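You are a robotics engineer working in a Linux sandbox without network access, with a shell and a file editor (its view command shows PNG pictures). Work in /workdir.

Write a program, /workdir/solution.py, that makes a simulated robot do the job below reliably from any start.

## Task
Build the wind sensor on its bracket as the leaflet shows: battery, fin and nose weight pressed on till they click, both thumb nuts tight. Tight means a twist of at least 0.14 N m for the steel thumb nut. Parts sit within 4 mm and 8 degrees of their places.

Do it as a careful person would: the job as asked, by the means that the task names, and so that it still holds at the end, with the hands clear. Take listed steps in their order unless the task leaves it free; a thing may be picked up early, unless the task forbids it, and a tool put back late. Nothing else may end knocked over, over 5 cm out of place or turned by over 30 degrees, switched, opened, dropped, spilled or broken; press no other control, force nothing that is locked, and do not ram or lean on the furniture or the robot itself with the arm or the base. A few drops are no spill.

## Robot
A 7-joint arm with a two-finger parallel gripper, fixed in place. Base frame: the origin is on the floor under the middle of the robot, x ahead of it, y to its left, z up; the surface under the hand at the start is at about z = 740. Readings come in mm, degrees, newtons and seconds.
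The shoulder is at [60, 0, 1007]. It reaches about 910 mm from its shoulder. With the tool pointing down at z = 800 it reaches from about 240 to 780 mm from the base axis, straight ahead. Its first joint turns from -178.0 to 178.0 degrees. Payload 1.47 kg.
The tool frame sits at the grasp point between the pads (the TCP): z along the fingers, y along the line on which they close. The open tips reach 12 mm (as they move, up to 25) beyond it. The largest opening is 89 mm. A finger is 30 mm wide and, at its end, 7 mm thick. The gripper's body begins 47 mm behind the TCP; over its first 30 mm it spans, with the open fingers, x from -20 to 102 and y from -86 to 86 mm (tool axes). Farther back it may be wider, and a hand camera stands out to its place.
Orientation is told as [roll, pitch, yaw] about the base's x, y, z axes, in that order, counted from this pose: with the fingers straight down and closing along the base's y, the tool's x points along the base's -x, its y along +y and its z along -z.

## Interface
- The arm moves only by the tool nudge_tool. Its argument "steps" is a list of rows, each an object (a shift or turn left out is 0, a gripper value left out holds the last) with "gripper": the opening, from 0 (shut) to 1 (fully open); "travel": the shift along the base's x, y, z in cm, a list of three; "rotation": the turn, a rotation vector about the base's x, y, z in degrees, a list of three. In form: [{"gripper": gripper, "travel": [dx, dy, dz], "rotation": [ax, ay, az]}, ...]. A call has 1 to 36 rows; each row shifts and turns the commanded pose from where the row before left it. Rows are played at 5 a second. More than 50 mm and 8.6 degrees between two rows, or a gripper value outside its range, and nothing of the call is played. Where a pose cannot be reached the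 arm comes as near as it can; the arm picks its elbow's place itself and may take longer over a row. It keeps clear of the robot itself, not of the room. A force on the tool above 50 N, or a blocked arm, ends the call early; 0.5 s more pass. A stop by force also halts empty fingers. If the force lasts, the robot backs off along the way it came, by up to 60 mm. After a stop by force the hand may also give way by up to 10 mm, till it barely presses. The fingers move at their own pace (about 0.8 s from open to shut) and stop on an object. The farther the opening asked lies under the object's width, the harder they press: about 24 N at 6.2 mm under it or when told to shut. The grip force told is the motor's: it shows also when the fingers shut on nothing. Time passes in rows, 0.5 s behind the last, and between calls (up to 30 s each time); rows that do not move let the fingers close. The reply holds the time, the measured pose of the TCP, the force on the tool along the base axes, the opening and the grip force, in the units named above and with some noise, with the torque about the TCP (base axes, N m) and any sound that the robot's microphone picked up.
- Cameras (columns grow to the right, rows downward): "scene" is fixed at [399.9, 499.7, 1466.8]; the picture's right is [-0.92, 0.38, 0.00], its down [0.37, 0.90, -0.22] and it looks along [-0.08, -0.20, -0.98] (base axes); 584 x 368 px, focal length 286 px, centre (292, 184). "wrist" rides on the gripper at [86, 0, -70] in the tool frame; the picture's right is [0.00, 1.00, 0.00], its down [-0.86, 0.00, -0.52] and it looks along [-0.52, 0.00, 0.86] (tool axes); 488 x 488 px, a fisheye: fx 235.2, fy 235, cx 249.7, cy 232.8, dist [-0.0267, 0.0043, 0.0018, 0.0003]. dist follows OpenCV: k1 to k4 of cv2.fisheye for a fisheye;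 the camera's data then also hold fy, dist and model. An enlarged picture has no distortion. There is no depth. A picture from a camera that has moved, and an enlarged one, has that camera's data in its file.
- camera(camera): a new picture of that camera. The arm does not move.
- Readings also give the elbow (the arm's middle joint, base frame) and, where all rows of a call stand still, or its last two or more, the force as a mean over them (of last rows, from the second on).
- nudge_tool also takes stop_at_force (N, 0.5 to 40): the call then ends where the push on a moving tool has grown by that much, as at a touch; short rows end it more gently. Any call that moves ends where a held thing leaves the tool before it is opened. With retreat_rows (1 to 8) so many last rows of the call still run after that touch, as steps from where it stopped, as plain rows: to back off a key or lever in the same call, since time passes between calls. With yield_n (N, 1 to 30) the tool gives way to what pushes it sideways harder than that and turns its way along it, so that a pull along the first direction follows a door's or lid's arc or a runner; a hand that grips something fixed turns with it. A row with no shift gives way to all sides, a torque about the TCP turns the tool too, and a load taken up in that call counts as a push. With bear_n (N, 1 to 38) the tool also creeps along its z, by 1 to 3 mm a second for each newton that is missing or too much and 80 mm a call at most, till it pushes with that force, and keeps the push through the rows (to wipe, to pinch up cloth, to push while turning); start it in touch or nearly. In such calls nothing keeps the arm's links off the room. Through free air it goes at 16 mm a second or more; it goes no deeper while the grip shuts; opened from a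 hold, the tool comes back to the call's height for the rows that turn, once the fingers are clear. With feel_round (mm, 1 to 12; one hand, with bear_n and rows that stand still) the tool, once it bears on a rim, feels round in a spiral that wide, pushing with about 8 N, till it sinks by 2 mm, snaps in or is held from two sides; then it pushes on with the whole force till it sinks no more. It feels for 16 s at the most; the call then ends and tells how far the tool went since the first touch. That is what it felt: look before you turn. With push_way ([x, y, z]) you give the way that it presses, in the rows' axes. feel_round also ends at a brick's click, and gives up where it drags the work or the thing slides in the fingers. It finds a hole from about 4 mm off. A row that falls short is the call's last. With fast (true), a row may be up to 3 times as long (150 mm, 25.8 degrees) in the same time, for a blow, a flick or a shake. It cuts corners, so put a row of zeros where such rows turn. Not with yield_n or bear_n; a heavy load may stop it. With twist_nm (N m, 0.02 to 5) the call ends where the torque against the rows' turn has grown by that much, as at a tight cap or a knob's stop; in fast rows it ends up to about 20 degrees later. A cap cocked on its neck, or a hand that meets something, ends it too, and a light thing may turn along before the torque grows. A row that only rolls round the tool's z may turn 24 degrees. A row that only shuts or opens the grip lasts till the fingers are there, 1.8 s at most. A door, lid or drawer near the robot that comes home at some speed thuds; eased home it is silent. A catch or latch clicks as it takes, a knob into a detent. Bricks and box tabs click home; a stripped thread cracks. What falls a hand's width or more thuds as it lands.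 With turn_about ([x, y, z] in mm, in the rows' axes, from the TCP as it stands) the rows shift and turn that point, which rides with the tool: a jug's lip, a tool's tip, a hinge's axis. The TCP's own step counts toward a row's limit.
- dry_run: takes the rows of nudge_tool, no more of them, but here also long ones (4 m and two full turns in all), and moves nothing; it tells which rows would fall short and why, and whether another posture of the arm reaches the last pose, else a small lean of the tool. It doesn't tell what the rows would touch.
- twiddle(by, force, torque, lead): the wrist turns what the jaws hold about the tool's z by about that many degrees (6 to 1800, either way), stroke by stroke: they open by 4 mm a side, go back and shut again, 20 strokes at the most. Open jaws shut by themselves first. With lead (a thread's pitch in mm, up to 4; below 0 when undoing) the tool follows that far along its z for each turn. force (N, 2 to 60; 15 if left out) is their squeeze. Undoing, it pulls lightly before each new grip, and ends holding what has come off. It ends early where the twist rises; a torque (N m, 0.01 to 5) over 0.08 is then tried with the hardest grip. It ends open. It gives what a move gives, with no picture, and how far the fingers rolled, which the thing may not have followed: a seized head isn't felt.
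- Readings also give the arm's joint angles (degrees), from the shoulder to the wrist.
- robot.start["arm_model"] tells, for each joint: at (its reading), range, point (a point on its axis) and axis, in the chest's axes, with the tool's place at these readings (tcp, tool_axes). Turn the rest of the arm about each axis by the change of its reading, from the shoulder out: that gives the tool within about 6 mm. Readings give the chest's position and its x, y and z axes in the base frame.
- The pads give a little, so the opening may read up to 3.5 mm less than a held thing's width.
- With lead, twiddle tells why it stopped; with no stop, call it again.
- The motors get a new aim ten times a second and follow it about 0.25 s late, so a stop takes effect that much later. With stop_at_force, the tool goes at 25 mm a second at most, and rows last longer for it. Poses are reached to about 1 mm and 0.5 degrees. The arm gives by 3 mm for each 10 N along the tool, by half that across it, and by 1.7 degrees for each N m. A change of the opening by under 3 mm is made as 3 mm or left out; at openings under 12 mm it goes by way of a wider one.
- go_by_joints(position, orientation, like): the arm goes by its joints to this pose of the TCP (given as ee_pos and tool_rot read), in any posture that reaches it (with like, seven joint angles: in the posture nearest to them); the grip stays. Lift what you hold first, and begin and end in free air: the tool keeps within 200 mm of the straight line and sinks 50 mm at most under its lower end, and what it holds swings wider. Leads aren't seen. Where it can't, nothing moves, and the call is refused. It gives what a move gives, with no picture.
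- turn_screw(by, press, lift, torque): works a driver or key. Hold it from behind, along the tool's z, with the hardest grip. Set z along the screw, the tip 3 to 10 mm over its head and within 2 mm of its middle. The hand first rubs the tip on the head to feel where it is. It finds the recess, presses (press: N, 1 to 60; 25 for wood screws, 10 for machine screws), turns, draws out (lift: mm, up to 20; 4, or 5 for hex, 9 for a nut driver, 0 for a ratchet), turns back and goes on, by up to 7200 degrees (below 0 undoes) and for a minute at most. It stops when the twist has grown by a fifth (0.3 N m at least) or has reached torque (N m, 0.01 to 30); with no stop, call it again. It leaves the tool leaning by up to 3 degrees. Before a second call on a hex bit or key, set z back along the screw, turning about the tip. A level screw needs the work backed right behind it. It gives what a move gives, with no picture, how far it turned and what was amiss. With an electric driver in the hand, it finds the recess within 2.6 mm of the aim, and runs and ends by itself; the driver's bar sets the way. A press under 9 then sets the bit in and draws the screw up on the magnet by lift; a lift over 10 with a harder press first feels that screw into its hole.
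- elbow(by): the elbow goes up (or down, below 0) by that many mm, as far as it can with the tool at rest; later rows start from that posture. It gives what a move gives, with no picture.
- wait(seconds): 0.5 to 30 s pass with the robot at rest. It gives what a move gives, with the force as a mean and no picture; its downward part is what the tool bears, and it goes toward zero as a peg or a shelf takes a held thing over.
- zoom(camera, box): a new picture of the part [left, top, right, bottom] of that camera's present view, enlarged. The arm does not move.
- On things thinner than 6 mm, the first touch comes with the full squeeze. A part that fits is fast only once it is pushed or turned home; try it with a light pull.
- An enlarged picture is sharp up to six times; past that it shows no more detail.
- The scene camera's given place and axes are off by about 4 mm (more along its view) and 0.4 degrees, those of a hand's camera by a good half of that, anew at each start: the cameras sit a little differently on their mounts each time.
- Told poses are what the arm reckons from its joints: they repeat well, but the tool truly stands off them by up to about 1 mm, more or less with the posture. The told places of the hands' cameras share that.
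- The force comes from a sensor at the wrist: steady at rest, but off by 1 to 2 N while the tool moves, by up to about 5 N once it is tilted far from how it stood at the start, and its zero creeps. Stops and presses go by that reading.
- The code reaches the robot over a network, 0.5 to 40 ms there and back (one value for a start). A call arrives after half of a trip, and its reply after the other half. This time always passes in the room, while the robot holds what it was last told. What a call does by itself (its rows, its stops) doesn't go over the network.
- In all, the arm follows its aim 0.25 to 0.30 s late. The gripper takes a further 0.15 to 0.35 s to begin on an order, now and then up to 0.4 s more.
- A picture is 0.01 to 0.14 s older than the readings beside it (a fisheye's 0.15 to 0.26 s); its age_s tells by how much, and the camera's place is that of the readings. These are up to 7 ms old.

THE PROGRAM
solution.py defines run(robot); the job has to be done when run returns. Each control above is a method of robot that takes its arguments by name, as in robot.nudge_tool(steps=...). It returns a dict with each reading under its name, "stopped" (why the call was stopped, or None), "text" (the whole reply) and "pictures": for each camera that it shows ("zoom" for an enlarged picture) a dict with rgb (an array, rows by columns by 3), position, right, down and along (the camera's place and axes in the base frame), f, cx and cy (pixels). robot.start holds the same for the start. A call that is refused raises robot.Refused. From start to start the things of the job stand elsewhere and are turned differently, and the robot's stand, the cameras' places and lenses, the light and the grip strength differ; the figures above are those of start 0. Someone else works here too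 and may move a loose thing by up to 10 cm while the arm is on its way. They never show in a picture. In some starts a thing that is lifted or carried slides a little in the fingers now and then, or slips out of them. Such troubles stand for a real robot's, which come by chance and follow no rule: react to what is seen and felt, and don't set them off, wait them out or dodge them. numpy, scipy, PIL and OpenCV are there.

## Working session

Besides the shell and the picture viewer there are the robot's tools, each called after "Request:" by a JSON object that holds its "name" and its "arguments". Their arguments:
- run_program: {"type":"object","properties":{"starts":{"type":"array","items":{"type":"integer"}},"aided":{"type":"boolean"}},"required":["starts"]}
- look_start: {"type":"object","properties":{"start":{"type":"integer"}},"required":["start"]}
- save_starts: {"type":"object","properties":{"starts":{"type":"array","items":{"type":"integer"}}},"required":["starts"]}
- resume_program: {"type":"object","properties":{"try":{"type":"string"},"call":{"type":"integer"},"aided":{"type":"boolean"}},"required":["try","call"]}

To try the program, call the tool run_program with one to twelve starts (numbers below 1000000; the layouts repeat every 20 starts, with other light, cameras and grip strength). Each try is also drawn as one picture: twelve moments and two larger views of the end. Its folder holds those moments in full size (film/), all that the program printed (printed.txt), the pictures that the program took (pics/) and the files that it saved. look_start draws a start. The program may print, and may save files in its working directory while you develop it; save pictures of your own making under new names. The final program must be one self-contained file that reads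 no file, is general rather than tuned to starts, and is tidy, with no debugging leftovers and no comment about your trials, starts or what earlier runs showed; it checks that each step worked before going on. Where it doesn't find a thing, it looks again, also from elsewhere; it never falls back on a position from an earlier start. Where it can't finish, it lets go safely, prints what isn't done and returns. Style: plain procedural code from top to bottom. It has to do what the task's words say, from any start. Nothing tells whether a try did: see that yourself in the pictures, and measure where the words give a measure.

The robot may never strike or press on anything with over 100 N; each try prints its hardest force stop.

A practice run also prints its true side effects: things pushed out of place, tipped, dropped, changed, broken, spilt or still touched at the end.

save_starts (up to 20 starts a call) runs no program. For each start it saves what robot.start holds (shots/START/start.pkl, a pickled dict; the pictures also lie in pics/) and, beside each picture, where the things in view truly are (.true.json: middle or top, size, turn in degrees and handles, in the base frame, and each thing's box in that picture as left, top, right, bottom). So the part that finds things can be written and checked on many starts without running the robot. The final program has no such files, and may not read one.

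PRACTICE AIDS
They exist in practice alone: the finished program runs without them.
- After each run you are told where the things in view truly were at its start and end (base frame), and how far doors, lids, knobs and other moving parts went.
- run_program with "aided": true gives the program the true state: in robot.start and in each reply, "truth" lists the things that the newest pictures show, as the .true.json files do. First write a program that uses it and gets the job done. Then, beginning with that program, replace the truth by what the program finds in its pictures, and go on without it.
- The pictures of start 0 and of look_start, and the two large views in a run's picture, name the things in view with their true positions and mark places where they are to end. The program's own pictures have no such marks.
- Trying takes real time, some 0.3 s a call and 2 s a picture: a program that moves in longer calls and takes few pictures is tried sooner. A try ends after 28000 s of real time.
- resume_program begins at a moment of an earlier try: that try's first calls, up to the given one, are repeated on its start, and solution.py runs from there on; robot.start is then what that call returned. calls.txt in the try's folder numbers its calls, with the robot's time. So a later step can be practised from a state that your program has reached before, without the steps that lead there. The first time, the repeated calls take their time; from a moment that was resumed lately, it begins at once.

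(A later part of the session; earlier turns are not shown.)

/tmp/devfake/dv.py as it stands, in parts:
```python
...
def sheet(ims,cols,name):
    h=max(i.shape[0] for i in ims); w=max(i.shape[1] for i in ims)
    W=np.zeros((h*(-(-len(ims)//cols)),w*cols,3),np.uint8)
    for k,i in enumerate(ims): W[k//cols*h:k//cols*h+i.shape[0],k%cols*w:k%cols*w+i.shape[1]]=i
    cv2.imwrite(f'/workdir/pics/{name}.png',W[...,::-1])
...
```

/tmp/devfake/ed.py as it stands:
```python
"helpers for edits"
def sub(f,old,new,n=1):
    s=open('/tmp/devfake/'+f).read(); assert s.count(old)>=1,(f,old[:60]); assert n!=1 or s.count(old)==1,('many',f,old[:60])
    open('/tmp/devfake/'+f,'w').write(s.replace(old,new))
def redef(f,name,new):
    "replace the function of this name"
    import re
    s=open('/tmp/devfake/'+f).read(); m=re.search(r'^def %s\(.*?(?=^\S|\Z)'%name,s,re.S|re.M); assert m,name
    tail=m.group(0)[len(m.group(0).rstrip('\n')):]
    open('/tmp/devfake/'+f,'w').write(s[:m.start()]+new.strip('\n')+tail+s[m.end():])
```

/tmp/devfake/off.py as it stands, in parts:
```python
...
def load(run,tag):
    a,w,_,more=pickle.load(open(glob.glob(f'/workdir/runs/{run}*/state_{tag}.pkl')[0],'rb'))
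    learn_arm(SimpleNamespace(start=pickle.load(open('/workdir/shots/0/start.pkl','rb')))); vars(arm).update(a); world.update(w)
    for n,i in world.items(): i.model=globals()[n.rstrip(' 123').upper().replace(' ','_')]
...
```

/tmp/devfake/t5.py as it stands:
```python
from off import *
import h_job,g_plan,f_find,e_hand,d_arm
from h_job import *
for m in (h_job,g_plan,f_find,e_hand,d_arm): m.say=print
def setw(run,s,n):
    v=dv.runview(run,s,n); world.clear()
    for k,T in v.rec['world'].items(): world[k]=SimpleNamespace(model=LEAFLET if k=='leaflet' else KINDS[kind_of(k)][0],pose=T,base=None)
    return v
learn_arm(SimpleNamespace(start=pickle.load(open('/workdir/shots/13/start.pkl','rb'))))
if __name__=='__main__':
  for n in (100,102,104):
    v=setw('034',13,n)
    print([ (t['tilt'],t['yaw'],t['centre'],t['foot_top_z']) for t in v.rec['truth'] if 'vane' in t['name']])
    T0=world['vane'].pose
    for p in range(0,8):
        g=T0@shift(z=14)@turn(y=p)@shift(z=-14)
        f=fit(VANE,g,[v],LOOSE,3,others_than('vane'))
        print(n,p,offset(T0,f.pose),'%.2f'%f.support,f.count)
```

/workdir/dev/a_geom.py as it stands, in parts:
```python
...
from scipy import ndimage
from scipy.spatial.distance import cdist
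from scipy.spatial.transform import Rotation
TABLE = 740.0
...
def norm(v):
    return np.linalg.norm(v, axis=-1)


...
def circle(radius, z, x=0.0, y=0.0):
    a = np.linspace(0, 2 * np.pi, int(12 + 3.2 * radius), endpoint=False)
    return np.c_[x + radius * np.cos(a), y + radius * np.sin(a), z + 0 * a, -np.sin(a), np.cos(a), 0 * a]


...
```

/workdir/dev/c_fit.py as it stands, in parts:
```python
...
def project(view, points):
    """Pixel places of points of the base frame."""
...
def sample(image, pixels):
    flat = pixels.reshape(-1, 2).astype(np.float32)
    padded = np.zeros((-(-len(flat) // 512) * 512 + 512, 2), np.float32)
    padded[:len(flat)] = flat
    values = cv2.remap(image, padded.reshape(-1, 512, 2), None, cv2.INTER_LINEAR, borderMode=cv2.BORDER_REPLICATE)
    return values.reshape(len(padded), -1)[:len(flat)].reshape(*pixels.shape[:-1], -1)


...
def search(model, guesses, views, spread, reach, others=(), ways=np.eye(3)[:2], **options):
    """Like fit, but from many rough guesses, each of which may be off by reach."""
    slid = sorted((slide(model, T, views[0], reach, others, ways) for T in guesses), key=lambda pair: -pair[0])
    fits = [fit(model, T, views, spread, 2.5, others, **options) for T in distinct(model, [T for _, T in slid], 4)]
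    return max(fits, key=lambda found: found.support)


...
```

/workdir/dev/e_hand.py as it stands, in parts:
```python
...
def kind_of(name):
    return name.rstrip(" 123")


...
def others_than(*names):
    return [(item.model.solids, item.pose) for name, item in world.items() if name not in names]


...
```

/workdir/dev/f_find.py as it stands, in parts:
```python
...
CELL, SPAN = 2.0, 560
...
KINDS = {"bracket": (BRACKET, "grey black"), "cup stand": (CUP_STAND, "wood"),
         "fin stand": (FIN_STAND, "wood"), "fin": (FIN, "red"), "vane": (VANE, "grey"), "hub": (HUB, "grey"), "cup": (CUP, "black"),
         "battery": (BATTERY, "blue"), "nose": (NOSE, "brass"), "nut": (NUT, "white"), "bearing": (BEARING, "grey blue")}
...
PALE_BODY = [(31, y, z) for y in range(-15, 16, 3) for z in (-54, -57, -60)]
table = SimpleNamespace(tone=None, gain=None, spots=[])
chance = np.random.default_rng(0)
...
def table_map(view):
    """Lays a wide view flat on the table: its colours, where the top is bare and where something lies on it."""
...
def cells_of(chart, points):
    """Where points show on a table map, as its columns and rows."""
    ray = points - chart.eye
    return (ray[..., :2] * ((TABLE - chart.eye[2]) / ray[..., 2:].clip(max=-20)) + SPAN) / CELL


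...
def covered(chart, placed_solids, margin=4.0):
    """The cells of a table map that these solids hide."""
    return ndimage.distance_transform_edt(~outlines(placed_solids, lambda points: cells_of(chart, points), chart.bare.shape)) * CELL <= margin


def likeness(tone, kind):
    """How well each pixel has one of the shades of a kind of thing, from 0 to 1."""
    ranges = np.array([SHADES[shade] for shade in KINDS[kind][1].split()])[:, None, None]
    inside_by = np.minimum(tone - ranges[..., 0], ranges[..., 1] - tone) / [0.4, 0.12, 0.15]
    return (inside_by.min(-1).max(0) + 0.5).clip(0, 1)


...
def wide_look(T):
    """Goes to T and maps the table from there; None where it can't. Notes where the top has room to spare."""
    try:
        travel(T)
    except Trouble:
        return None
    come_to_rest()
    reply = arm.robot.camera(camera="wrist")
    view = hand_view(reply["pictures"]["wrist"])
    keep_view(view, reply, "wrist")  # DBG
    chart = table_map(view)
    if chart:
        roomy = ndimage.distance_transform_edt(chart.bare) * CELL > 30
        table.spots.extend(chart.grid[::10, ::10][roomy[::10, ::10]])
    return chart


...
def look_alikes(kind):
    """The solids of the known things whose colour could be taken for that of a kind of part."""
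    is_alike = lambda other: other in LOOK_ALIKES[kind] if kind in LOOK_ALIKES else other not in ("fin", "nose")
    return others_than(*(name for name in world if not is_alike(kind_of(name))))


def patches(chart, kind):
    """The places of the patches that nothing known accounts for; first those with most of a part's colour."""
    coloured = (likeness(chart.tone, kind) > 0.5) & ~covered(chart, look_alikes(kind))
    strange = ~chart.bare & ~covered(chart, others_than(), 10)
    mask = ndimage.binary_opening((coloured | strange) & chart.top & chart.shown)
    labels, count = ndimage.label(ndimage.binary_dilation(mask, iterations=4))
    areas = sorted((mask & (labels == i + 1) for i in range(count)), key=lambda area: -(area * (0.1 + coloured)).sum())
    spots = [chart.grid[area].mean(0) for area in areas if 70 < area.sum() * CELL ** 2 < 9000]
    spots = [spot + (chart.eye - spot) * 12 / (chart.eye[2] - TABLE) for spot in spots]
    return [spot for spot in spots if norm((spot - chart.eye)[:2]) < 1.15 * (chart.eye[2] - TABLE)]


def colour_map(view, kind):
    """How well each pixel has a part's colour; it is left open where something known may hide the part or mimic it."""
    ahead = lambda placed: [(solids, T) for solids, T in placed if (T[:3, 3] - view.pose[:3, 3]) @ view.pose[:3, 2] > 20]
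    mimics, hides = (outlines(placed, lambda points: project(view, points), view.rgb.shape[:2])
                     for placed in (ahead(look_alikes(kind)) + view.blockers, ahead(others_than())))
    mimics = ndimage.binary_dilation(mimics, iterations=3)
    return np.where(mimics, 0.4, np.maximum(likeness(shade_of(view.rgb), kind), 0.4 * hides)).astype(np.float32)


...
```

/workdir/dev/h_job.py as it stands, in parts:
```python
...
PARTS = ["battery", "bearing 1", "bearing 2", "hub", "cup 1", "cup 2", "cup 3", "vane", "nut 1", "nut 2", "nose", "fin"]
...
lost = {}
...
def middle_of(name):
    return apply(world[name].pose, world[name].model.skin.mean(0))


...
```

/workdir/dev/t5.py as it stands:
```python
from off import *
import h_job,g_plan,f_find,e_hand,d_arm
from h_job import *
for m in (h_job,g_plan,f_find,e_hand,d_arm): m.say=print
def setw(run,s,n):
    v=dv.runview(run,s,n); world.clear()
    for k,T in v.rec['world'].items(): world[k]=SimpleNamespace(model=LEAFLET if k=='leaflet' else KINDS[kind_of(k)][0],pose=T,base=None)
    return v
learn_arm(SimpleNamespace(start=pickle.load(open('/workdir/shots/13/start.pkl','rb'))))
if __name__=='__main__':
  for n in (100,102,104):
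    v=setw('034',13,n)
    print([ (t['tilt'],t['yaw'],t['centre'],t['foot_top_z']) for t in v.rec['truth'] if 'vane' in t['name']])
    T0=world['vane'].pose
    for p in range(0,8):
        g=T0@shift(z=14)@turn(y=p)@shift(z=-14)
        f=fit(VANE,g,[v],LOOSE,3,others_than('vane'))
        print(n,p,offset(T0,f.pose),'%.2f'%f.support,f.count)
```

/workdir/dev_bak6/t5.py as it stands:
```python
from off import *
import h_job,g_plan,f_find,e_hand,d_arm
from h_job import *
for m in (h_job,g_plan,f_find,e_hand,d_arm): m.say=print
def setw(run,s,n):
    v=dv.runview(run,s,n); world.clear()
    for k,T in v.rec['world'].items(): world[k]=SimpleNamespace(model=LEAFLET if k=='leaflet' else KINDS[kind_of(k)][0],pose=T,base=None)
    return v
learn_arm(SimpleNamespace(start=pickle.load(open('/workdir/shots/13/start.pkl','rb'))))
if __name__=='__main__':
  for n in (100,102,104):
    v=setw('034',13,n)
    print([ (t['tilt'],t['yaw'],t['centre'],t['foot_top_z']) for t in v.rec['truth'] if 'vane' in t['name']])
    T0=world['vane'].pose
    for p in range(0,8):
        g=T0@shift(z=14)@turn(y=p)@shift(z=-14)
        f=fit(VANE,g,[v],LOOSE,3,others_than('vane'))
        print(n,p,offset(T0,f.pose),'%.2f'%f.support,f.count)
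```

```bash
cd /workdir/dev; cat > t31.py <<'E'
from t5 import *
ims=[]
for run,s,n,k in eval(sys.argv[1]):
    table_map(setw(run,s,0))
    v=setw(run,s,n)
    while v.fisheye is None: n-=1; v=setw(run,s,n)
    c=table_map(v); rgb=sample(v.rgb,project(v,c.grid)).astype(np.uint8)
    coloured=(likeness(c.tone,k)>0.5)&~covered(c,look_alikes(k)); strange=~c.bare&~covered(c,others_than(),10)
    m=rgb.copy(); m[strange&c.top&c.shown]=(0,255,0); m[coloured&c.top&c.shown]=(255,0,255)
    P=patches(c,k); print(n,np.round(P).tolist())
    for i,p in enumerate(P): cv2.putText(m,str(i),tuple(cells_of(c,p).astype(int)+8),0,.6,(255,0,0),2)
    ims+=[rgb[::-1][80:480,80:480].copy(),m[::-1][80:480,80:480].copy()]
sheet(ims,4,'vw')
E
python3 t31.py '[("045",140,173,"nut"),("045",140,206,"nose"),("045",140,213,"nose"),("045",140,220,"nose")]'; grep -n -B1 -A8 'LEAFLET\b' b_models.py | head -40
```

```text
173 [[607.0, 558.0, 752.0], [344.0, 368.0, 752.0], [2.0, 551.0, 752.0], [610.0, 325.0, 752.0], [532.0, 825.0, 752.0], [23.0, 573.0, 752.0], [567.0, 266.0, 752.0], [492.0, 457.0, 752.0], [717.0, 218.0, 752.0], [450.0, 383.0, 752.0], [362.0, 486.0, 752.0], [262.0, 527.0, 752.0], [414.0, 465.0, 752.0], [754.0, 254.0, 752.0]]
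206 [[632.0, 520.0, 752.0], [172.0, 329.0, 752.0], [512.0, 427.0, 752.0], [453.0, 392.0, 752.0], [371.0, 485.0, 752.0], [771.0, 123.0, 752.0], [746.0, 209.0, 752.0], [569.0, 273.0, 752.0], [909.0, 476.0, 752.0], [638.0, 240.0, 752.0]]
213 [[644.0, 510.0, 752.0], [685.0, -176.0, 752.0], [509.0, 428.0, 752.0], [728.0, 177.0, 752.0], [1014.0, -76.0, 752.0], [931.0, 493.0, 752.0], [643.0, 284.0, 752.0], [448.0, 392.0, 752.0], [805.0, 116.0, 752.0], [847.0, -245.0, 752.0], [561.0, 274.0, 752.0]]
220 [[644.0, 235.0, 752.0], [801.0, 113.0, 752.0], [731.0, 138.0, 752.0]]
112-BOARD = shift(0, -96.5, 4.2) @ turn(x=60.2)
113:LEAFLET = thing([box(-210, 210, -96, 96, 0, 10)] + [box(-210, 210, -99 + 14.6 * k, 96, 0, 25.5 * (k + 1)) for k in range(10)],
114-                [moved_edge(BOARD, rectangle(-210.4, 210.4, 0, 293.6, 0, step=6))], step=20)
115-
116-
117-def tip_of(opening):
118-    """How far the fingertips reach beyond the TCP: they swing on links."""
119-    return np.sqrt(55.0 ** 2 - (opening / 2 - 9) ** 2) - 29.6
120-
121-
```

View /workdir/pics/vw.png

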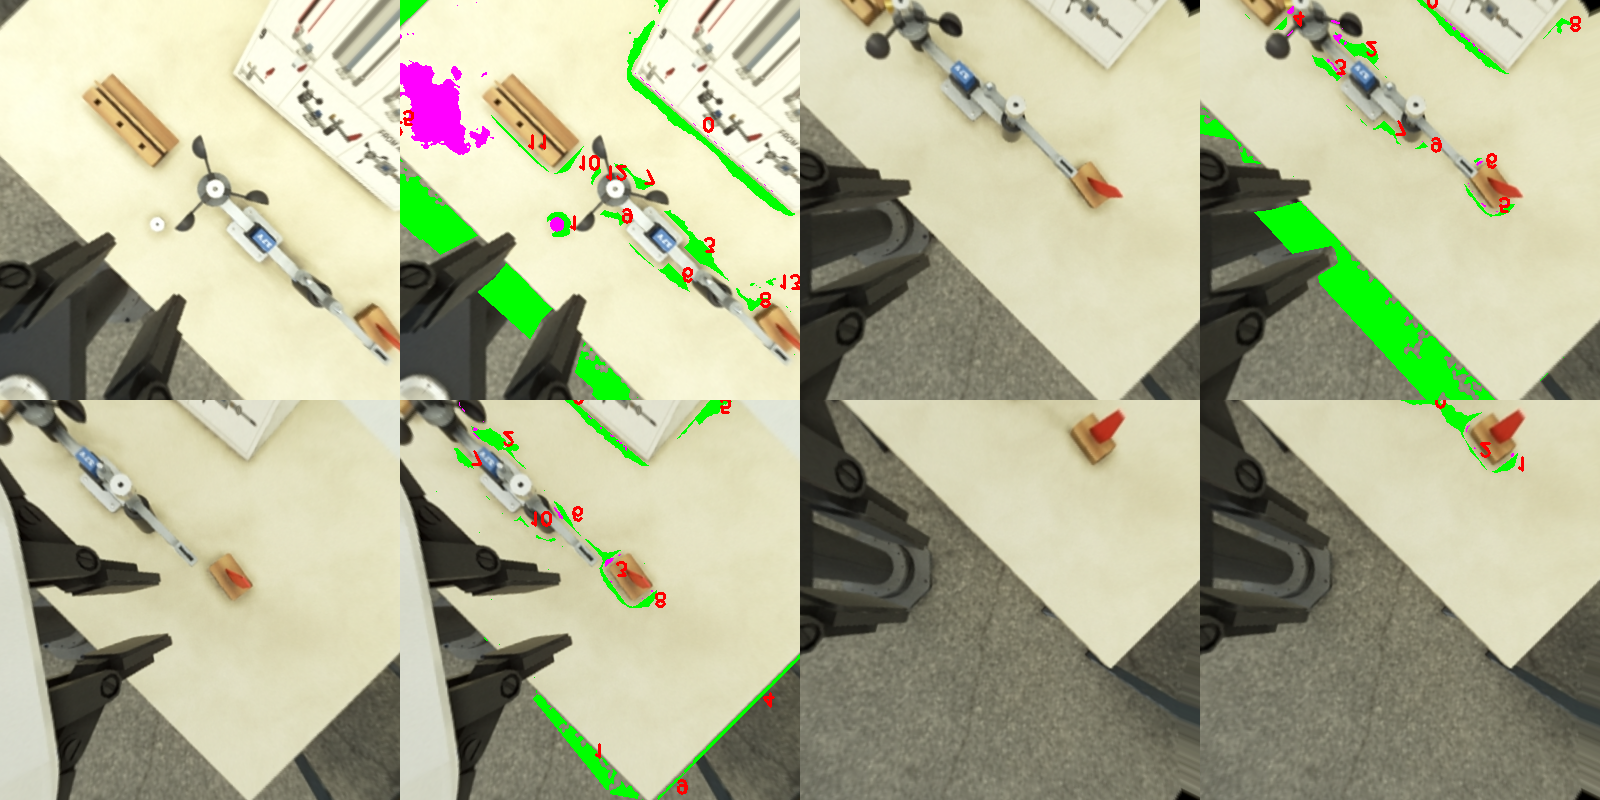

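```bash
cd /workdir/dev; cat > t32.py <<'E'
import glob,pickle,numpy as np,cv2,os,sys
ims=[]
for d in sorted(glob.glob('/workdir/runs/04[45]_start*')):
    fs=sorted(glob.glob(d+'/state_*.pkl'),key=os.path.getmtime)
    if not fs: continue
    a,w,c,top,steps=pickle.load(open(fs[-1],'rb'))
    im=np.full((260,260,3),255,np.uint8); B=np.linalg.inv(w['bracket']['pose'])
    f=lambda p:(int(130+(B@np.r_[p,1])[0]/6),int(130-(B@np.r_[p,1])[1]/6))
    for p in top[0]: cv2.circle(im,f(p),1,(0,120,0),-1)
    for k,i in w.items(): cv2.circle(im,f(i['pose'][:3,3]),2,(0,0,255),-1)
    cv2.circle(im,f(np.array([60,0,740])),int(500/6),(255,0,0)); cv2.putText(im,d[-12:],(2,12),0,.4,(0,0,0)); ims.append(im)
ims+=[ims[0]*0]*(-len(ims)%6)
cv2.imwrite('/workdir/pics/vw.png',np.vstack([np.hstack(ims[i:i+6]) for i in range(0,len(ims),6)]))
E
python3 t32.py
```

```text
(no output)
```

View /workdir/pics/vw.png

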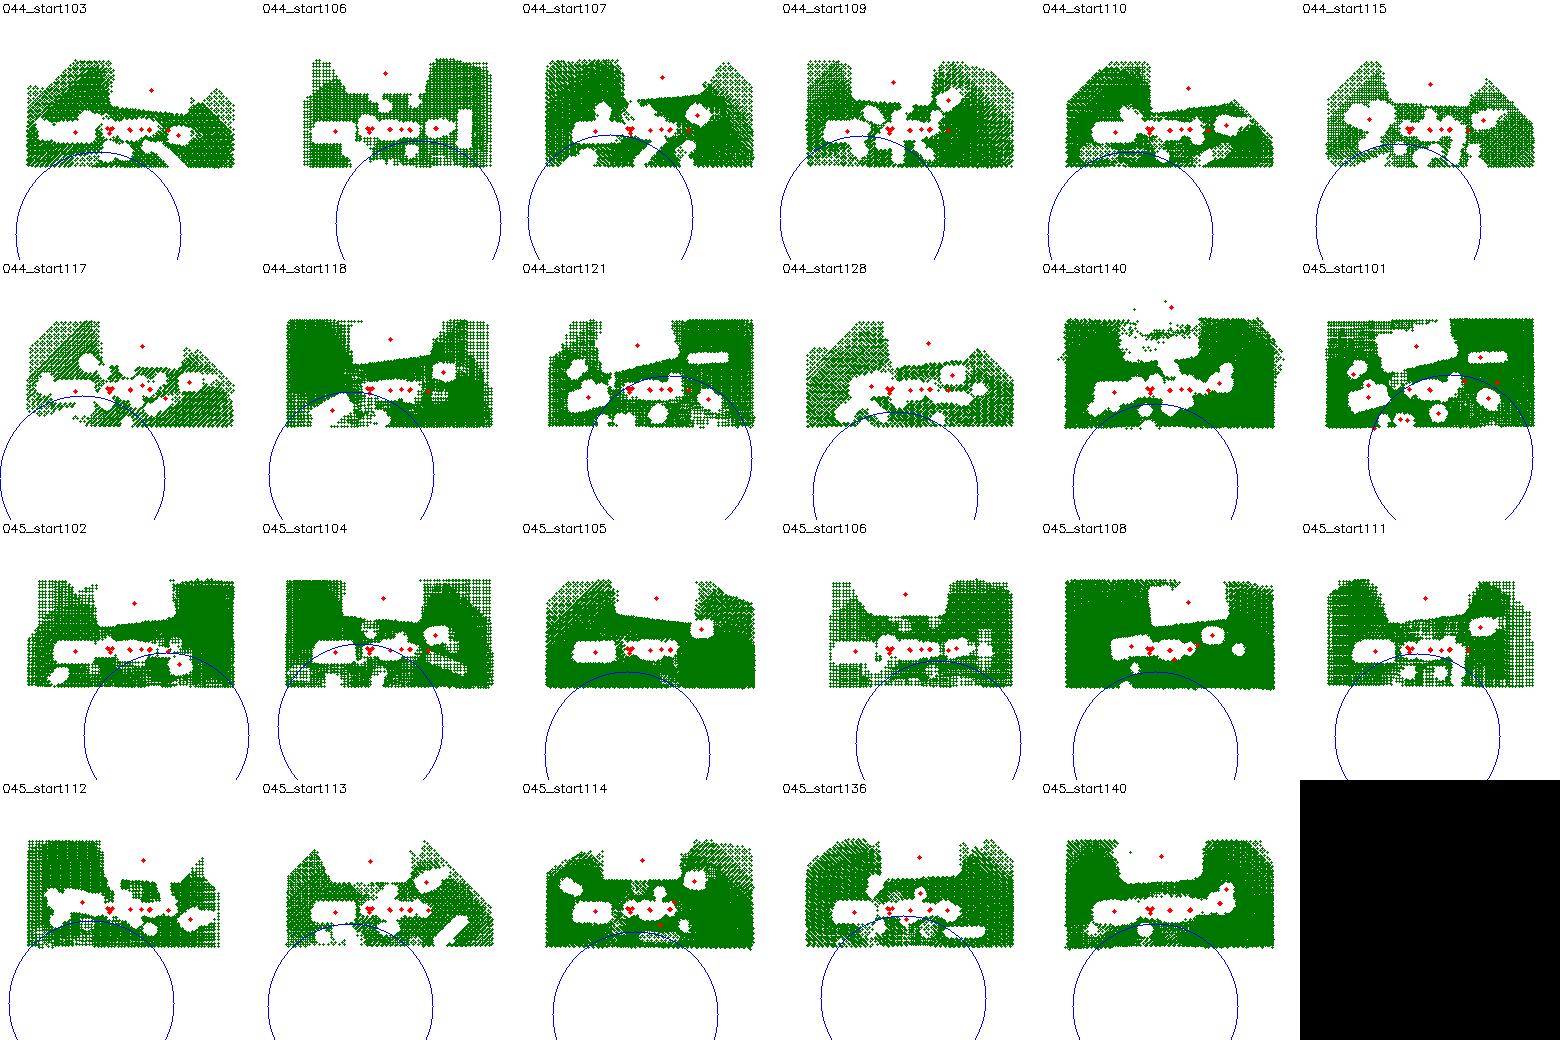

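```bash
cd /workdir/dev; cat > p1.py <<'E'
from ed import *
sub('c_fit.py',"    return values.reshape(len(padded), -1)[:len(flat)].reshape(*pixels.shape[:-1], -1)",
"    values = values.reshape(len(padded), -1)\n    return values[:len(flat)].reshape(*pixels.shape[:-1], values.shape[1])")
sub('f_find.py',"table = SimpleNamespace(tone=None, gain=None, spots=[])","table = SimpleNamespace(tone=None, gain=None, spots=np.zeros((0, 3)))")
sub('f_find.py','''        roomy = ndimage.distance_transform_edt(chart.bare) * CELL > 30
        table.spots.extend(chart.grid[::10, ::10][roomy[::10, ::10]])
    return chart
''','''        note_spots(chart)
    return chart


def note_spots(chart):
    """Adds to the spots of a lattice that have 30 mm of bare table all round."""
    spots = chart.grid[10:-10:10, 10:-10:10].reshape(-1, 3) - np.r_[chart.eye[:2] % 20, 0]
    room = sample(ndimage.distance_transform_edt(chart.bare) * CELL, cells_of(chart, spots))[:, 0]
    table.spots = np.unique(np.vstack([table.spots, spots[room > 30].round()]), axis=0)


def from_edge(points):
    """How far points lie within the edge of the table, at the least."""
    sides = ConvexHull(table.spots[:, :2]).equations
    return 30 - (points[..., :2] @ sides[:, :2].T + sides[:, 2]).max(-1)
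''')
sub('f_find.py','''; None where it can't. Notes where the top has room to spare."""''','''; None where it can't."""''')
sub('f_find.py','def patches(chart, kind):','def patches_old(chart, kind):')
sub('f_find.py','def colour_map(view, kind):','''def patches(chart, kind, lost_at):
    """The places of the patches that nothing known accounts for; first the compact ones of a part's colour near where it was lost."""
    coloured = (likeness(chart.tone, kind) > 0.5) & ~covered(chart, look_alikes(kind))
    strange = ~chart.bare & ~covered(chart, others_than(), 10)
    height, points = chart.eye[2] - TABLE, KINDS[kind][0].skin
    mask = ndimage.binary_opening((coloured | strange) & chart.shown & (from_edge(chart.grid) > 0))
    weight, size = mask * (WS + coloured), norm(points.std(0)) / CELL * SZ
    score = cv2.GaussianBlur(weight, (0, 0), size) - cv2.GaussianBlur(weight, (0, 0), 2.5 * size)
    peaks = (score == ndimage.maximum_filter(score, int(4 * size))) & (score > 0.02) & (norm((chart.grid - chart.eye)[..., :2]) < 1.2 * height)
    spots = chart.grid[peaks] + (chart.eye - chart.grid[peaks]) * 12 / height
    return spots[np.argsort(-score[peaks] / (DL + norm((spots - lost_at)[:, :2])))]
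WS,SZ,DL=0.2,0.8,300

def colour_map(view, kind):''')
E
python3 p1.py; head -22 a_geom.py
cat > t33.py <<'E'
from t5 import *
import f_find,glob,re
TN={'cup':'wind cup','vane':'vane arm','fin':'tail fin','bearing':'bearing','hub':'rotor hub','nose':'nose weight','battery':'sensor battery','nut':'steel thumb nut'}
out=[]
for d in sorted(glob.glob('/workdir/runs/04[0-5]_start*')):
    run,s=d[-12:].strip('/s').split('_start') if 0 else re.search(r'(\d+)_start(\d+)',d).groups()
    L=open(d+'/log.txt').read().split('\n'); n=-1; wides=[]; began=False; pos=None; lostat=None
    for l in L:
        w=l.split()
        if len(w)>1 and w[1]=='zoom' and w[0].isdigit(): n+=1
        if len(w)>3 and w[1]=='camera' and 'wrist' in w[3]: n+=1; wides.append((n,began,lostat))
        if l.startswith('# checkpoint 0'): began=True
        m=re.search(r'real \d+ \[(.*?)\]',l)
        if m and w[1] in('nudge_tool','go_by_joints','wait'):
            try: pos=np.array(m[1].split(','),float)
            except ValueError: pass
        if l.startswith('# TROUBLE') and ('chaos' in l or 'left the tool' in l): lostat=pos
    if not any(b for _,b,_ in wides): continue
    table.spots=np.zeros((0,3)); cnt=collections.Counter()
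    for n,b,lostat in wides:
        try: v=setw(run,s,n)
        except FileNotFoundError: continue
        if v.fisheye is None: continue
        miss=[p for p in PARTS if p not in world]
        if b and (len(miss)!=1 or lostat is None or cnt[tuple(lostat)]>=3): continue
        c=table_map(v)
        if not c: continue
        note_spots(c)
        if not b: continue
        k=kind_of(miss[0]); cnt[tuple(lostat)]+=1
        tr=[np.array(t['centre']) for t in v.rec['truth'] or [] if t['name']==TN[k] and all(norm((np.array(t['centre'])-middle_of(o))[:2])>22 for o in world if kind_of(o)==k)]
        if not tr: continue
        out.append((run,s,n,k,tr[0],lostat,table.spots.copy()))
pickle.dump(out,open('lostcases.pkl','wb')); print(len(out))
E
sed -i 's/^from scipy.spatial.distance import cdist/from scipy.spatial import ConvexHull\n&/' a_geom.py; OMP_NUM_THREADS=1 python3 t33.py
```

```text
"""Builds the wind sensor on its bracket, step by step as the leaflet shows.

Lengths are in mm and angles in degrees. A pose is a 4 x 4 matrix in the base frame.
Things are found by fitting edge models to the hand camera's pictures; every part is
measured again in the hand before it is fitted, and checked once it is in place.
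"""
import collections
import contextlib
import functools
import itertools
from types import SimpleNamespace

import cv2
import numpy as np
from scipy import ndimage
from scipy.spatial.distance import cdist
from scipy.spatial.transform import Rotation

TABLE = 740.0
UP = np.array([0.0, 0.0, 1.0])


118
```

```bash
cd /workdir/dev; cat > t34.py <<'E'
from t5 import *
import f_find
C=pickle.load(open('lostcases.pkl','rb')); R=collections.defaultdict(list); last=None
for run,s,n,k,tr,lostat,spots in C:
    if (run,s)!=last: table_map(setw(run,s,0)); last=(run,s)
    v=setw(run,s,n); c=table_map(v); table.spots=spots
    if norm((tr-c.eye)[:2])>1.15*(c.eye[2]-TABLE) or tr[2]>790: continue
    tol={'vane':45,'fin':30,'cup':30}.get(k,20)
    def rank(P):
        d=[norm((p-tr)[:2]) for p in P]; i=[j for j,x in enumerate(d) if x<tol]; return (i[0],d[i[0]]) if i else (9,0)
    R['old'].append(rank(patches_old(c,k)))
    for P in eval(sys.argv[1]):
        f_find.WS,f_find.SZ,f_find.DL=P; R[P].append(rank(patches(c,k,lostat)))
    rs=[min(9,r[-1][0]) for r in R.values()]
    if max(rs)>0: print(run,s,n,k,tr,'%d'%norm((tr-lostat)[:2]),rs)
for k,r in R.items():
    r=np.array(r); print(k,np.bincount(r[:,0].astype(int).clip(0,9)),r[r[:,0]<9,1].mean().round(1))
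E
OMP_NUM_THREADS=1 python3 t34.py '[(0.2,0.8,300),(0.2,0.6,300),(0.1,0.8,150),(0.35,0.8,150),(0.2,0.45,150)]'
```

```text
040 27 219 fin [821. 109. 747.] 91 [9, 0, 0, 0, 0, 0]
040 36 252 fin [664. 185. 757.] 51 [9, 0, 0, 0, 0, 0]
040 37 220 fin [ 872. -112.  742.] 86 [9, 0, 0, 0, 0, 0]
040 38 59 bearing [ 595. -295.  751.] 243 [9, 9, 9, 9, 9, 9]
040 38 111 bearing [ 595. -295.  751.] 148 [1, 1, 1, 1, 1, 1]
044 121 59 nose [444.  37. 751.] 14 [9, 0, 0, 0, 0, 0]
044 121 66 nose [444.  37. 751.] 14 [9, 9, 9, 9, 9, 9]
044 121 70 nose [444.  37. 751.] 14 [9, 9, 9, 9, 9, 9]
045 105 131 vane [680. 187. 754.] 29 [9, 0, 0, 0, 0, 0]
045 106 132 fin [ 614. -246.  751.] 178 [0, 0, 0, 0, 1, 0]
045 140 173 nut [340. 367. 748.] 0 [1, 0, 0, 0, 0, 0]
045 140 177 nut [340. 367. 748.] 0 [2, 0, 0, 0, 0, 0]
045 140 184 nut [340. 367. 748.] 0 [9, 9, 9, 9, 9, 9]
045 140 206 nose [383. 513. 750.] 505 [9, 3, 2, 3, 5, 2]
old [92  2  1  0  0  0  0  0  0 10] 4.0
(0.2, 0.8, 300) [99  1  0  1  0  0  0  0  0  4] 6.5
(0.2, 0.6, 300) [99  1  1  0  0  0  0  0  0  4] 8.1
(0.1, 0.8, 150) [99  1  0  1  0  0  0  0  0  4] 6.5
(0.35, 0.8, 150) [98  2  0  0  0  1  0  0  0  4] 6.5
(0.2, 0.45, 150) [99  1  1  0  0  0  0  0  0  4] 10.1
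```

```bash
cd /workdir/dev; cat fake.py; cat st.py; sed -n 36,112p b_models.py
```

```text
"kinematic dry run of the whole job on true layouts"
from off import *
import h_job,g_plan,f_find,e_hand,d_arm,traceback
from h_job import *
LOG=[]
class Fake:
    class Refused(Exception): pass
    def __init__(s): s.T=arm.pose.copy(); s.J=arm.joints.copy(); s.w=88.8; s.t=0
    def rep(s,**k):
        a=Rotation.from_matrix((s.T@inverse(POINTING_DOWN))[:3,:3]).as_euler('xyz',degrees=True)
        return {'joint angles':s.J,'width':s.w,'ee_pos':s.T[:3,3].copy(),'tool_rot':a,'stopped':None,'wrist_force':np.zeros(3),'moment':0,**k}
    def nudge_tool(s,steps,**o):
        for r in steps:
            s.T=s.T.copy(); s.T[:3,3]+=np.array(r['travel'])*10; s.T[:3,:3]=turn(*r['rotation'])[:3,:3]@s.T[:3,:3]
            J=min(postures(s.T,.9999),key=lambda j:abs(j-s.J).max(),default=None)
            if J is None or abs(J-s.J).max()>50: LOG.append('!jump')
            if J is not None: s.J=J
            if 'gripper' in r: s.w=max(r['gripper']*88.8,arm.width or 0)
        return s.rep(heard='snap' if o.get('bear_n',0)>15 else None)
    def go_by_joints(s,position,orientation,like):
        s.T=shift(*position); s.T[:3,:3]=Rotation.from_euler('xyz',orientation,degrees=True).as_matrix()@POINTING_DOWN[:3,:3]; s.J=np.array(like); return s.rep()
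    def wait(s,seconds): return s.rep()
    def twiddle(s,**k): s.T=shift(z=-4)@s.T; return s.rep(stopped='torque')
def say(*a):
    if a[0] in('plan','aside','swing','TROUBLE'): LOG.append(' '.join(x if isinstance(x,str) else str(np.round(np.array(x,float)).astype(int)) if not isinstance(x,Exception) else str(x) for x in a).replace('plan ','').replace(' [0 0 0]',''))
for m in (h_job,g_plan,f_find,e_hand,d_arm):
    m.say=say; m.checkpoint=lambda *a:0; m.measure=lambda *a,**k:True; m.snap=lambda *a:SimpleNamespace(tool=arm.pose,pose=arm.pose@CAMERA,n=0); m.right_way_up=lambda m,T,v:T; m.is_convincing=lambda *a:True; m.search=lambda m,g,*a,**k:SimpleNamespace(pose=g[4],support=1); m.fit=lambda m,g,*a,**k:SimpleNamespace(pose=g,support=.9); m.print=lambda *a:0
for s in eval(sys.argv[1]):
    truth_world(s); table.spots.clear(); tried.clear(); LOG.clear(); t=time.time(); p,j=arm.pose,arm.joints
    for v in sweep(s):
        c=table_map(v)
        if c: r=ndimage.distance_transform_edt(c.bare)*2>30; table.spots.extend(c.grid[::10,::10][r[::10,::10]])
    arm.pose,arm.joints,arm.opening=p,j,88.8
    for i in world.values(): i.base=None
    for x in STEPS: x.name=None; x.fast=False
    arm.held=arm.width=None; arm.robot=Fake()
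    T=overlook(azimuth(world['bracket'].pose[:3,3])); arm.robot.T=T; arm.robot.J=postures(T)[0]; note(arm.robot.rep()); arm.aim=T
    try: build()
    except Trouble as e: LOG.append('FAILED')
    print(s,'%ds'%(time.time()-t),'|'.join(LOG),flush=True)
"st.py: offline state from a checkpoint"
from off import *
import h_job,g_plan,f_find,e_hand,d_arm
from h_job import *
for m in (h_job,g_plan,f_find,e_hand,d_arm): m.say=print
G={**vars(h_job)}; exec(open('/workdir/dev/dbg.py').read(),G)
def state(run,s,tag):
    learn_arm(SimpleNamespace(start=pickle.load(open(f'/workdir/shots/{s%20}/start.pkl','rb'))))
    G['restore'](None,f'{run}_start{s}/',tag) if 0 else None
    a,w,_,top,steps=pickle.load(open(f'/workdir/runs/{run}_start{s}/state_{tag}.pkl','rb'))
    vars(arm).update(a); world.clear(); table.spots[:]=top[0]; table.tone=top[2]; table.gain=top[3] if len(top)>3 else 1; lost.clear(); lost.update(top[1])
    for n,i in w.items(): world[n]=SimpleNamespace(model=LEAFLET if n=='leaflet' else KINDS[kind_of(n)][0],**i)
    for x,y in zip(STEPS,steps): vars(x).update({k:v for k,v in y.items() if k not in('kind','base','seat','entry','rests_at','focus')})
            box(at - x, at - hole_x, -y, y, z0, z1), box(at + hole_x, at + x, -y, y, z0, z1)]


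POSTS = [cylinder(19.95, 26, 55, -120), cylinder(19.95, 26, 89, 120),
         cylinder(2.87, 56, 105.5, -120), cylinder(2.87, 90, 139.5, 120)]
BRACKET = thing(
    [box(-48, 48, -35, 35, 0, 6), cylinder(14, 6, 26), box(-102, 102, -10, 10, 26, 42), box(-23, 23, -16, 16, 26, 42)]
    + frame_of(23.3, 16.3, 19.4, 12.4, 42, 55) + POSTS,
    [rectangle(-11.1, -6.9, -4.1, 4.1, 42.05, step=0.7), rectangle(6.9, 11.1, -4.1, 4.1, 42.05, step=0.7),
     circle(2, 105.8, -120), circle(2, 139.8, 120), circle(12.54, 55.9, -120), circle(12.54, 89.9, 120),
     circle(19.97, 54.3, -120), circle(19.97, 88.3, 120), rectangle(-19.5, 19.5, -12.5, 12.5, 56),
     rectangle(-23.3, 23.3, -16.3, 16.3, 54.5, 4), rectangle(-47.7, 47.7, -34.7, 34.7, 5.7, 9, 3),
     circle(20, 26, -120), circle(20, 26, 120)], POSTS)


def round_thing(steps, circles, symmetry=0):
    """A turned part: (radius, foot, top) of each step, and (radius, height) of each circular edge."""
    solids = [cylinder(*step) for step in steps]
    return thing(solids, [circle(*c) for c in circles], solids, symmetry=symmetry)


BATTERY = thing([box(-18, 18, -11, 11, 0, 32)], [box_edges(-17.8, 17.8, -10.8, 10.8, 0.2, 31.9, 1.5)], symmetry=180)
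BEARING = round_thing([(11, 0, 21.2)], [(8.92, 22.05), (5.6, 22.05), (3.33, 21), (10.97, 21.3), (11, 0.45), (8.92, 0), (5.6, 0)])
NUT = round_thing([(13.9, 4, 15), (8, 0, 4)], [(12.92, 16), (3.92, 16), (3.3, 15.3), (13.7, 4), (7.8, 0), (4.4, 0)])
NOSE = round_thing([(10, 0, 15.5), (7.5, 15.5, 21)], [(8, 20.1), (10, 0.2), (5.5, 0), (4.3, 1.2)])
del NOSE.rounds[1]

SOCKETS = [turn(z=angle) @ shift(18.4, 0, 14) for angle in (30, 150, 270)]
SOCKET_MOUTH = [rectangle(-6.23, 6.23, -6.23, 6.23, 0, step=1), rectangle(-5.2, 5.2, -5.2, 5.2, -1, step=1)]
HUB = round_thing([(27.95, 0, 13.2), (9, 14, 27.9)], [(27.94, 13.2), (27.94, 0), (8.98, 27.45), (3.8, 28), (9, 14), (4.2, 0)], 120)
HUB.edges += [moved_edge(socket, edge) for socket in SOCKETS for edge in SOCKET_MOUTH]

VANE_ROUNDS = [cylinder(10, 0, 27.8), cylinder(10, 0, 11.8, -52), cylinder(4, 12, 23.2, -52)]
VANE = thing(VANE_ROUNDS + [box(-43, 93, -5.8, 5.8, 0, 11.8), box(92.3, 127.8, -6.8, 6.8, 0, 15.3)],
             [circle(10, 27.8), circle(3.2, 27.8), circle(10, 11.8, -52), circle(2.8, 24.4, -52), circle(10.1, 0.2, -52),
              rectangle(97.7, 124.3, -2.25, 2.25, 15.05, step=1), rectangle(92, 128, -7, 7, 15.6, 2), rectangle(92, 128, -7, 7, 0.3, 2)]
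             + [line((a, y, z), (b, y, z), 2.5) for y in (-5.95, 5.95) for z in (0.3, 11.8) for a, b in ((-43, -10), (10, 91))],
             VANE_ROUNDS)
BOSS = [(x, y, z) for x in (-12, 12) for y in (-12, 12) for z in (0, 28)]

FIN_OUTLINE = [(-18, 0), (18, 0), (30, 27), (30, 72), (12, 72)]
FIN = thing([box(-12, 12, -2, 2, -12, 0)] + [box(-18 + (z + 8) / 2.4, min(30, 18 + z / 2.25), -2, 2, z, z + 8) for z in range(0, 72, 8)],
            [outline([(x, y, z) for x, z in FIN_OUTLINE], 1) for y in (-2, 2)]
            + [line((x, -1.5, z), (x, 1.5, z), 0.25) for x, z in FIN_OUTLINE]
            + [line((x, y, -1), (x, y, -10.5)) for x in (-12, 12) for y in (-2, 2)]
            + [line((-11, y, -11.4), (11, y, -11.4)) for y in (-1.8, 1.8)])
FIN.rests = [shift(z=17)]
FIN_STAND = thing([box(-40, 40, -25, 25, 0, 17)], [rectangle(-39.8, 39.8, -24.8, 24.8, z, 5, 2.5) for z in (0.3, 16.8)], symmetry=180)

BOWL = box(31.65, 71.65, -2.84, 17.16, -13.15, 26.85)
BOWL.centre, BOWL.round_in, BOWL.radius = np.array([51.65, -2.84, 6.85]), np.ones(3), 19.82
RIM = shift(*BOWL.centre) @ turn(x=90)
CUP = thing([box(-5.9, 5.9, -5.9, 5.9, 0, 13.2), box(-5, 5, -5, 5, -10.8, 0), box(6, 33, -2.5, 2.5, 4, 9.8), BOWL],
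            [box_edges(-5.76, 5.76, -5.83, 5.83, 0.1, 13.12, step=1), uprights(-5, 5, -5, 5, -8.5, -0.5, 1),
             rectangle(-3.8, 3.8, -3.8, 3.8, -10.87, step=1), rectangle(-5, 5, -5, 5, -9.7, step=1),
             moved_edge(RIM, circle(20, 0)), moved_edge(RIM, circle(18.33, 0))]
            + [line((7, y, z), (31, y, z)) for y in (-2.5, 2.5) for z in (4, 9.8)], [BOWL])
CUP.rests = [shift(z=8) @ turn(y=-10.5) @ turn(x=-90) @ shift(-33, -5.5, -7)]
CUP_STAND = thing([box(-95, 95, -38, 38, 0, 5), box(-95, 95, -38, -8, 0, 20), box(-95, 95, -1, 5, 0, 24.5)],
                  [rectangle(-95, 95, -38, 38, 4.7, 5, 4), rectangle(-95, 95, -38, -8, 20, 5, 4), rectangle(-95, 95, -1, 5, 24.5, 1, 4)]
                  + [rectangle(x - 5.3, x + 5.3, -28.3, -17.7, 20) for x in (-64.7, -4.7, 55.3)], step=5)

SIDE, OTHER_SIDE, HEAD = turn(x=90), turn(x=-90), turn(x=180)
may_lie(BATTERY, SIDE, turn(y=90), HEAD)
may_lie(BEARING, SIDE)
may_lie(NUT, SIDE, HEAD)
may_lie(NOSE, SIDE, turn(x=167))
may_lie(HUB, SIDE, turn(x=143), HEAD)
may_lie(VANE, turn(y=1.3) @ SIDE, turn(y=1.3) @ OTHER_SIDE)
may_lie(FIN, turn(y=-112.6), SIDE, OTHER_SIDE)
may_lie(CUP, turn(y=2.3) @ SIDE)

AXLES = {"hub": (-120, 0, 68), "vane": (120, 0, 102)}
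ROTOR = thing([cylinder(91, 0, 41)], [], step=6)
SENSOR = thing([cylinder(91, 0, 1, -120), box(-120, 250, -20, 20, 0, 1)], [], step=15)

BOARD = shift(0, -96.5, 4.2) @ turn(x=60.2)
```

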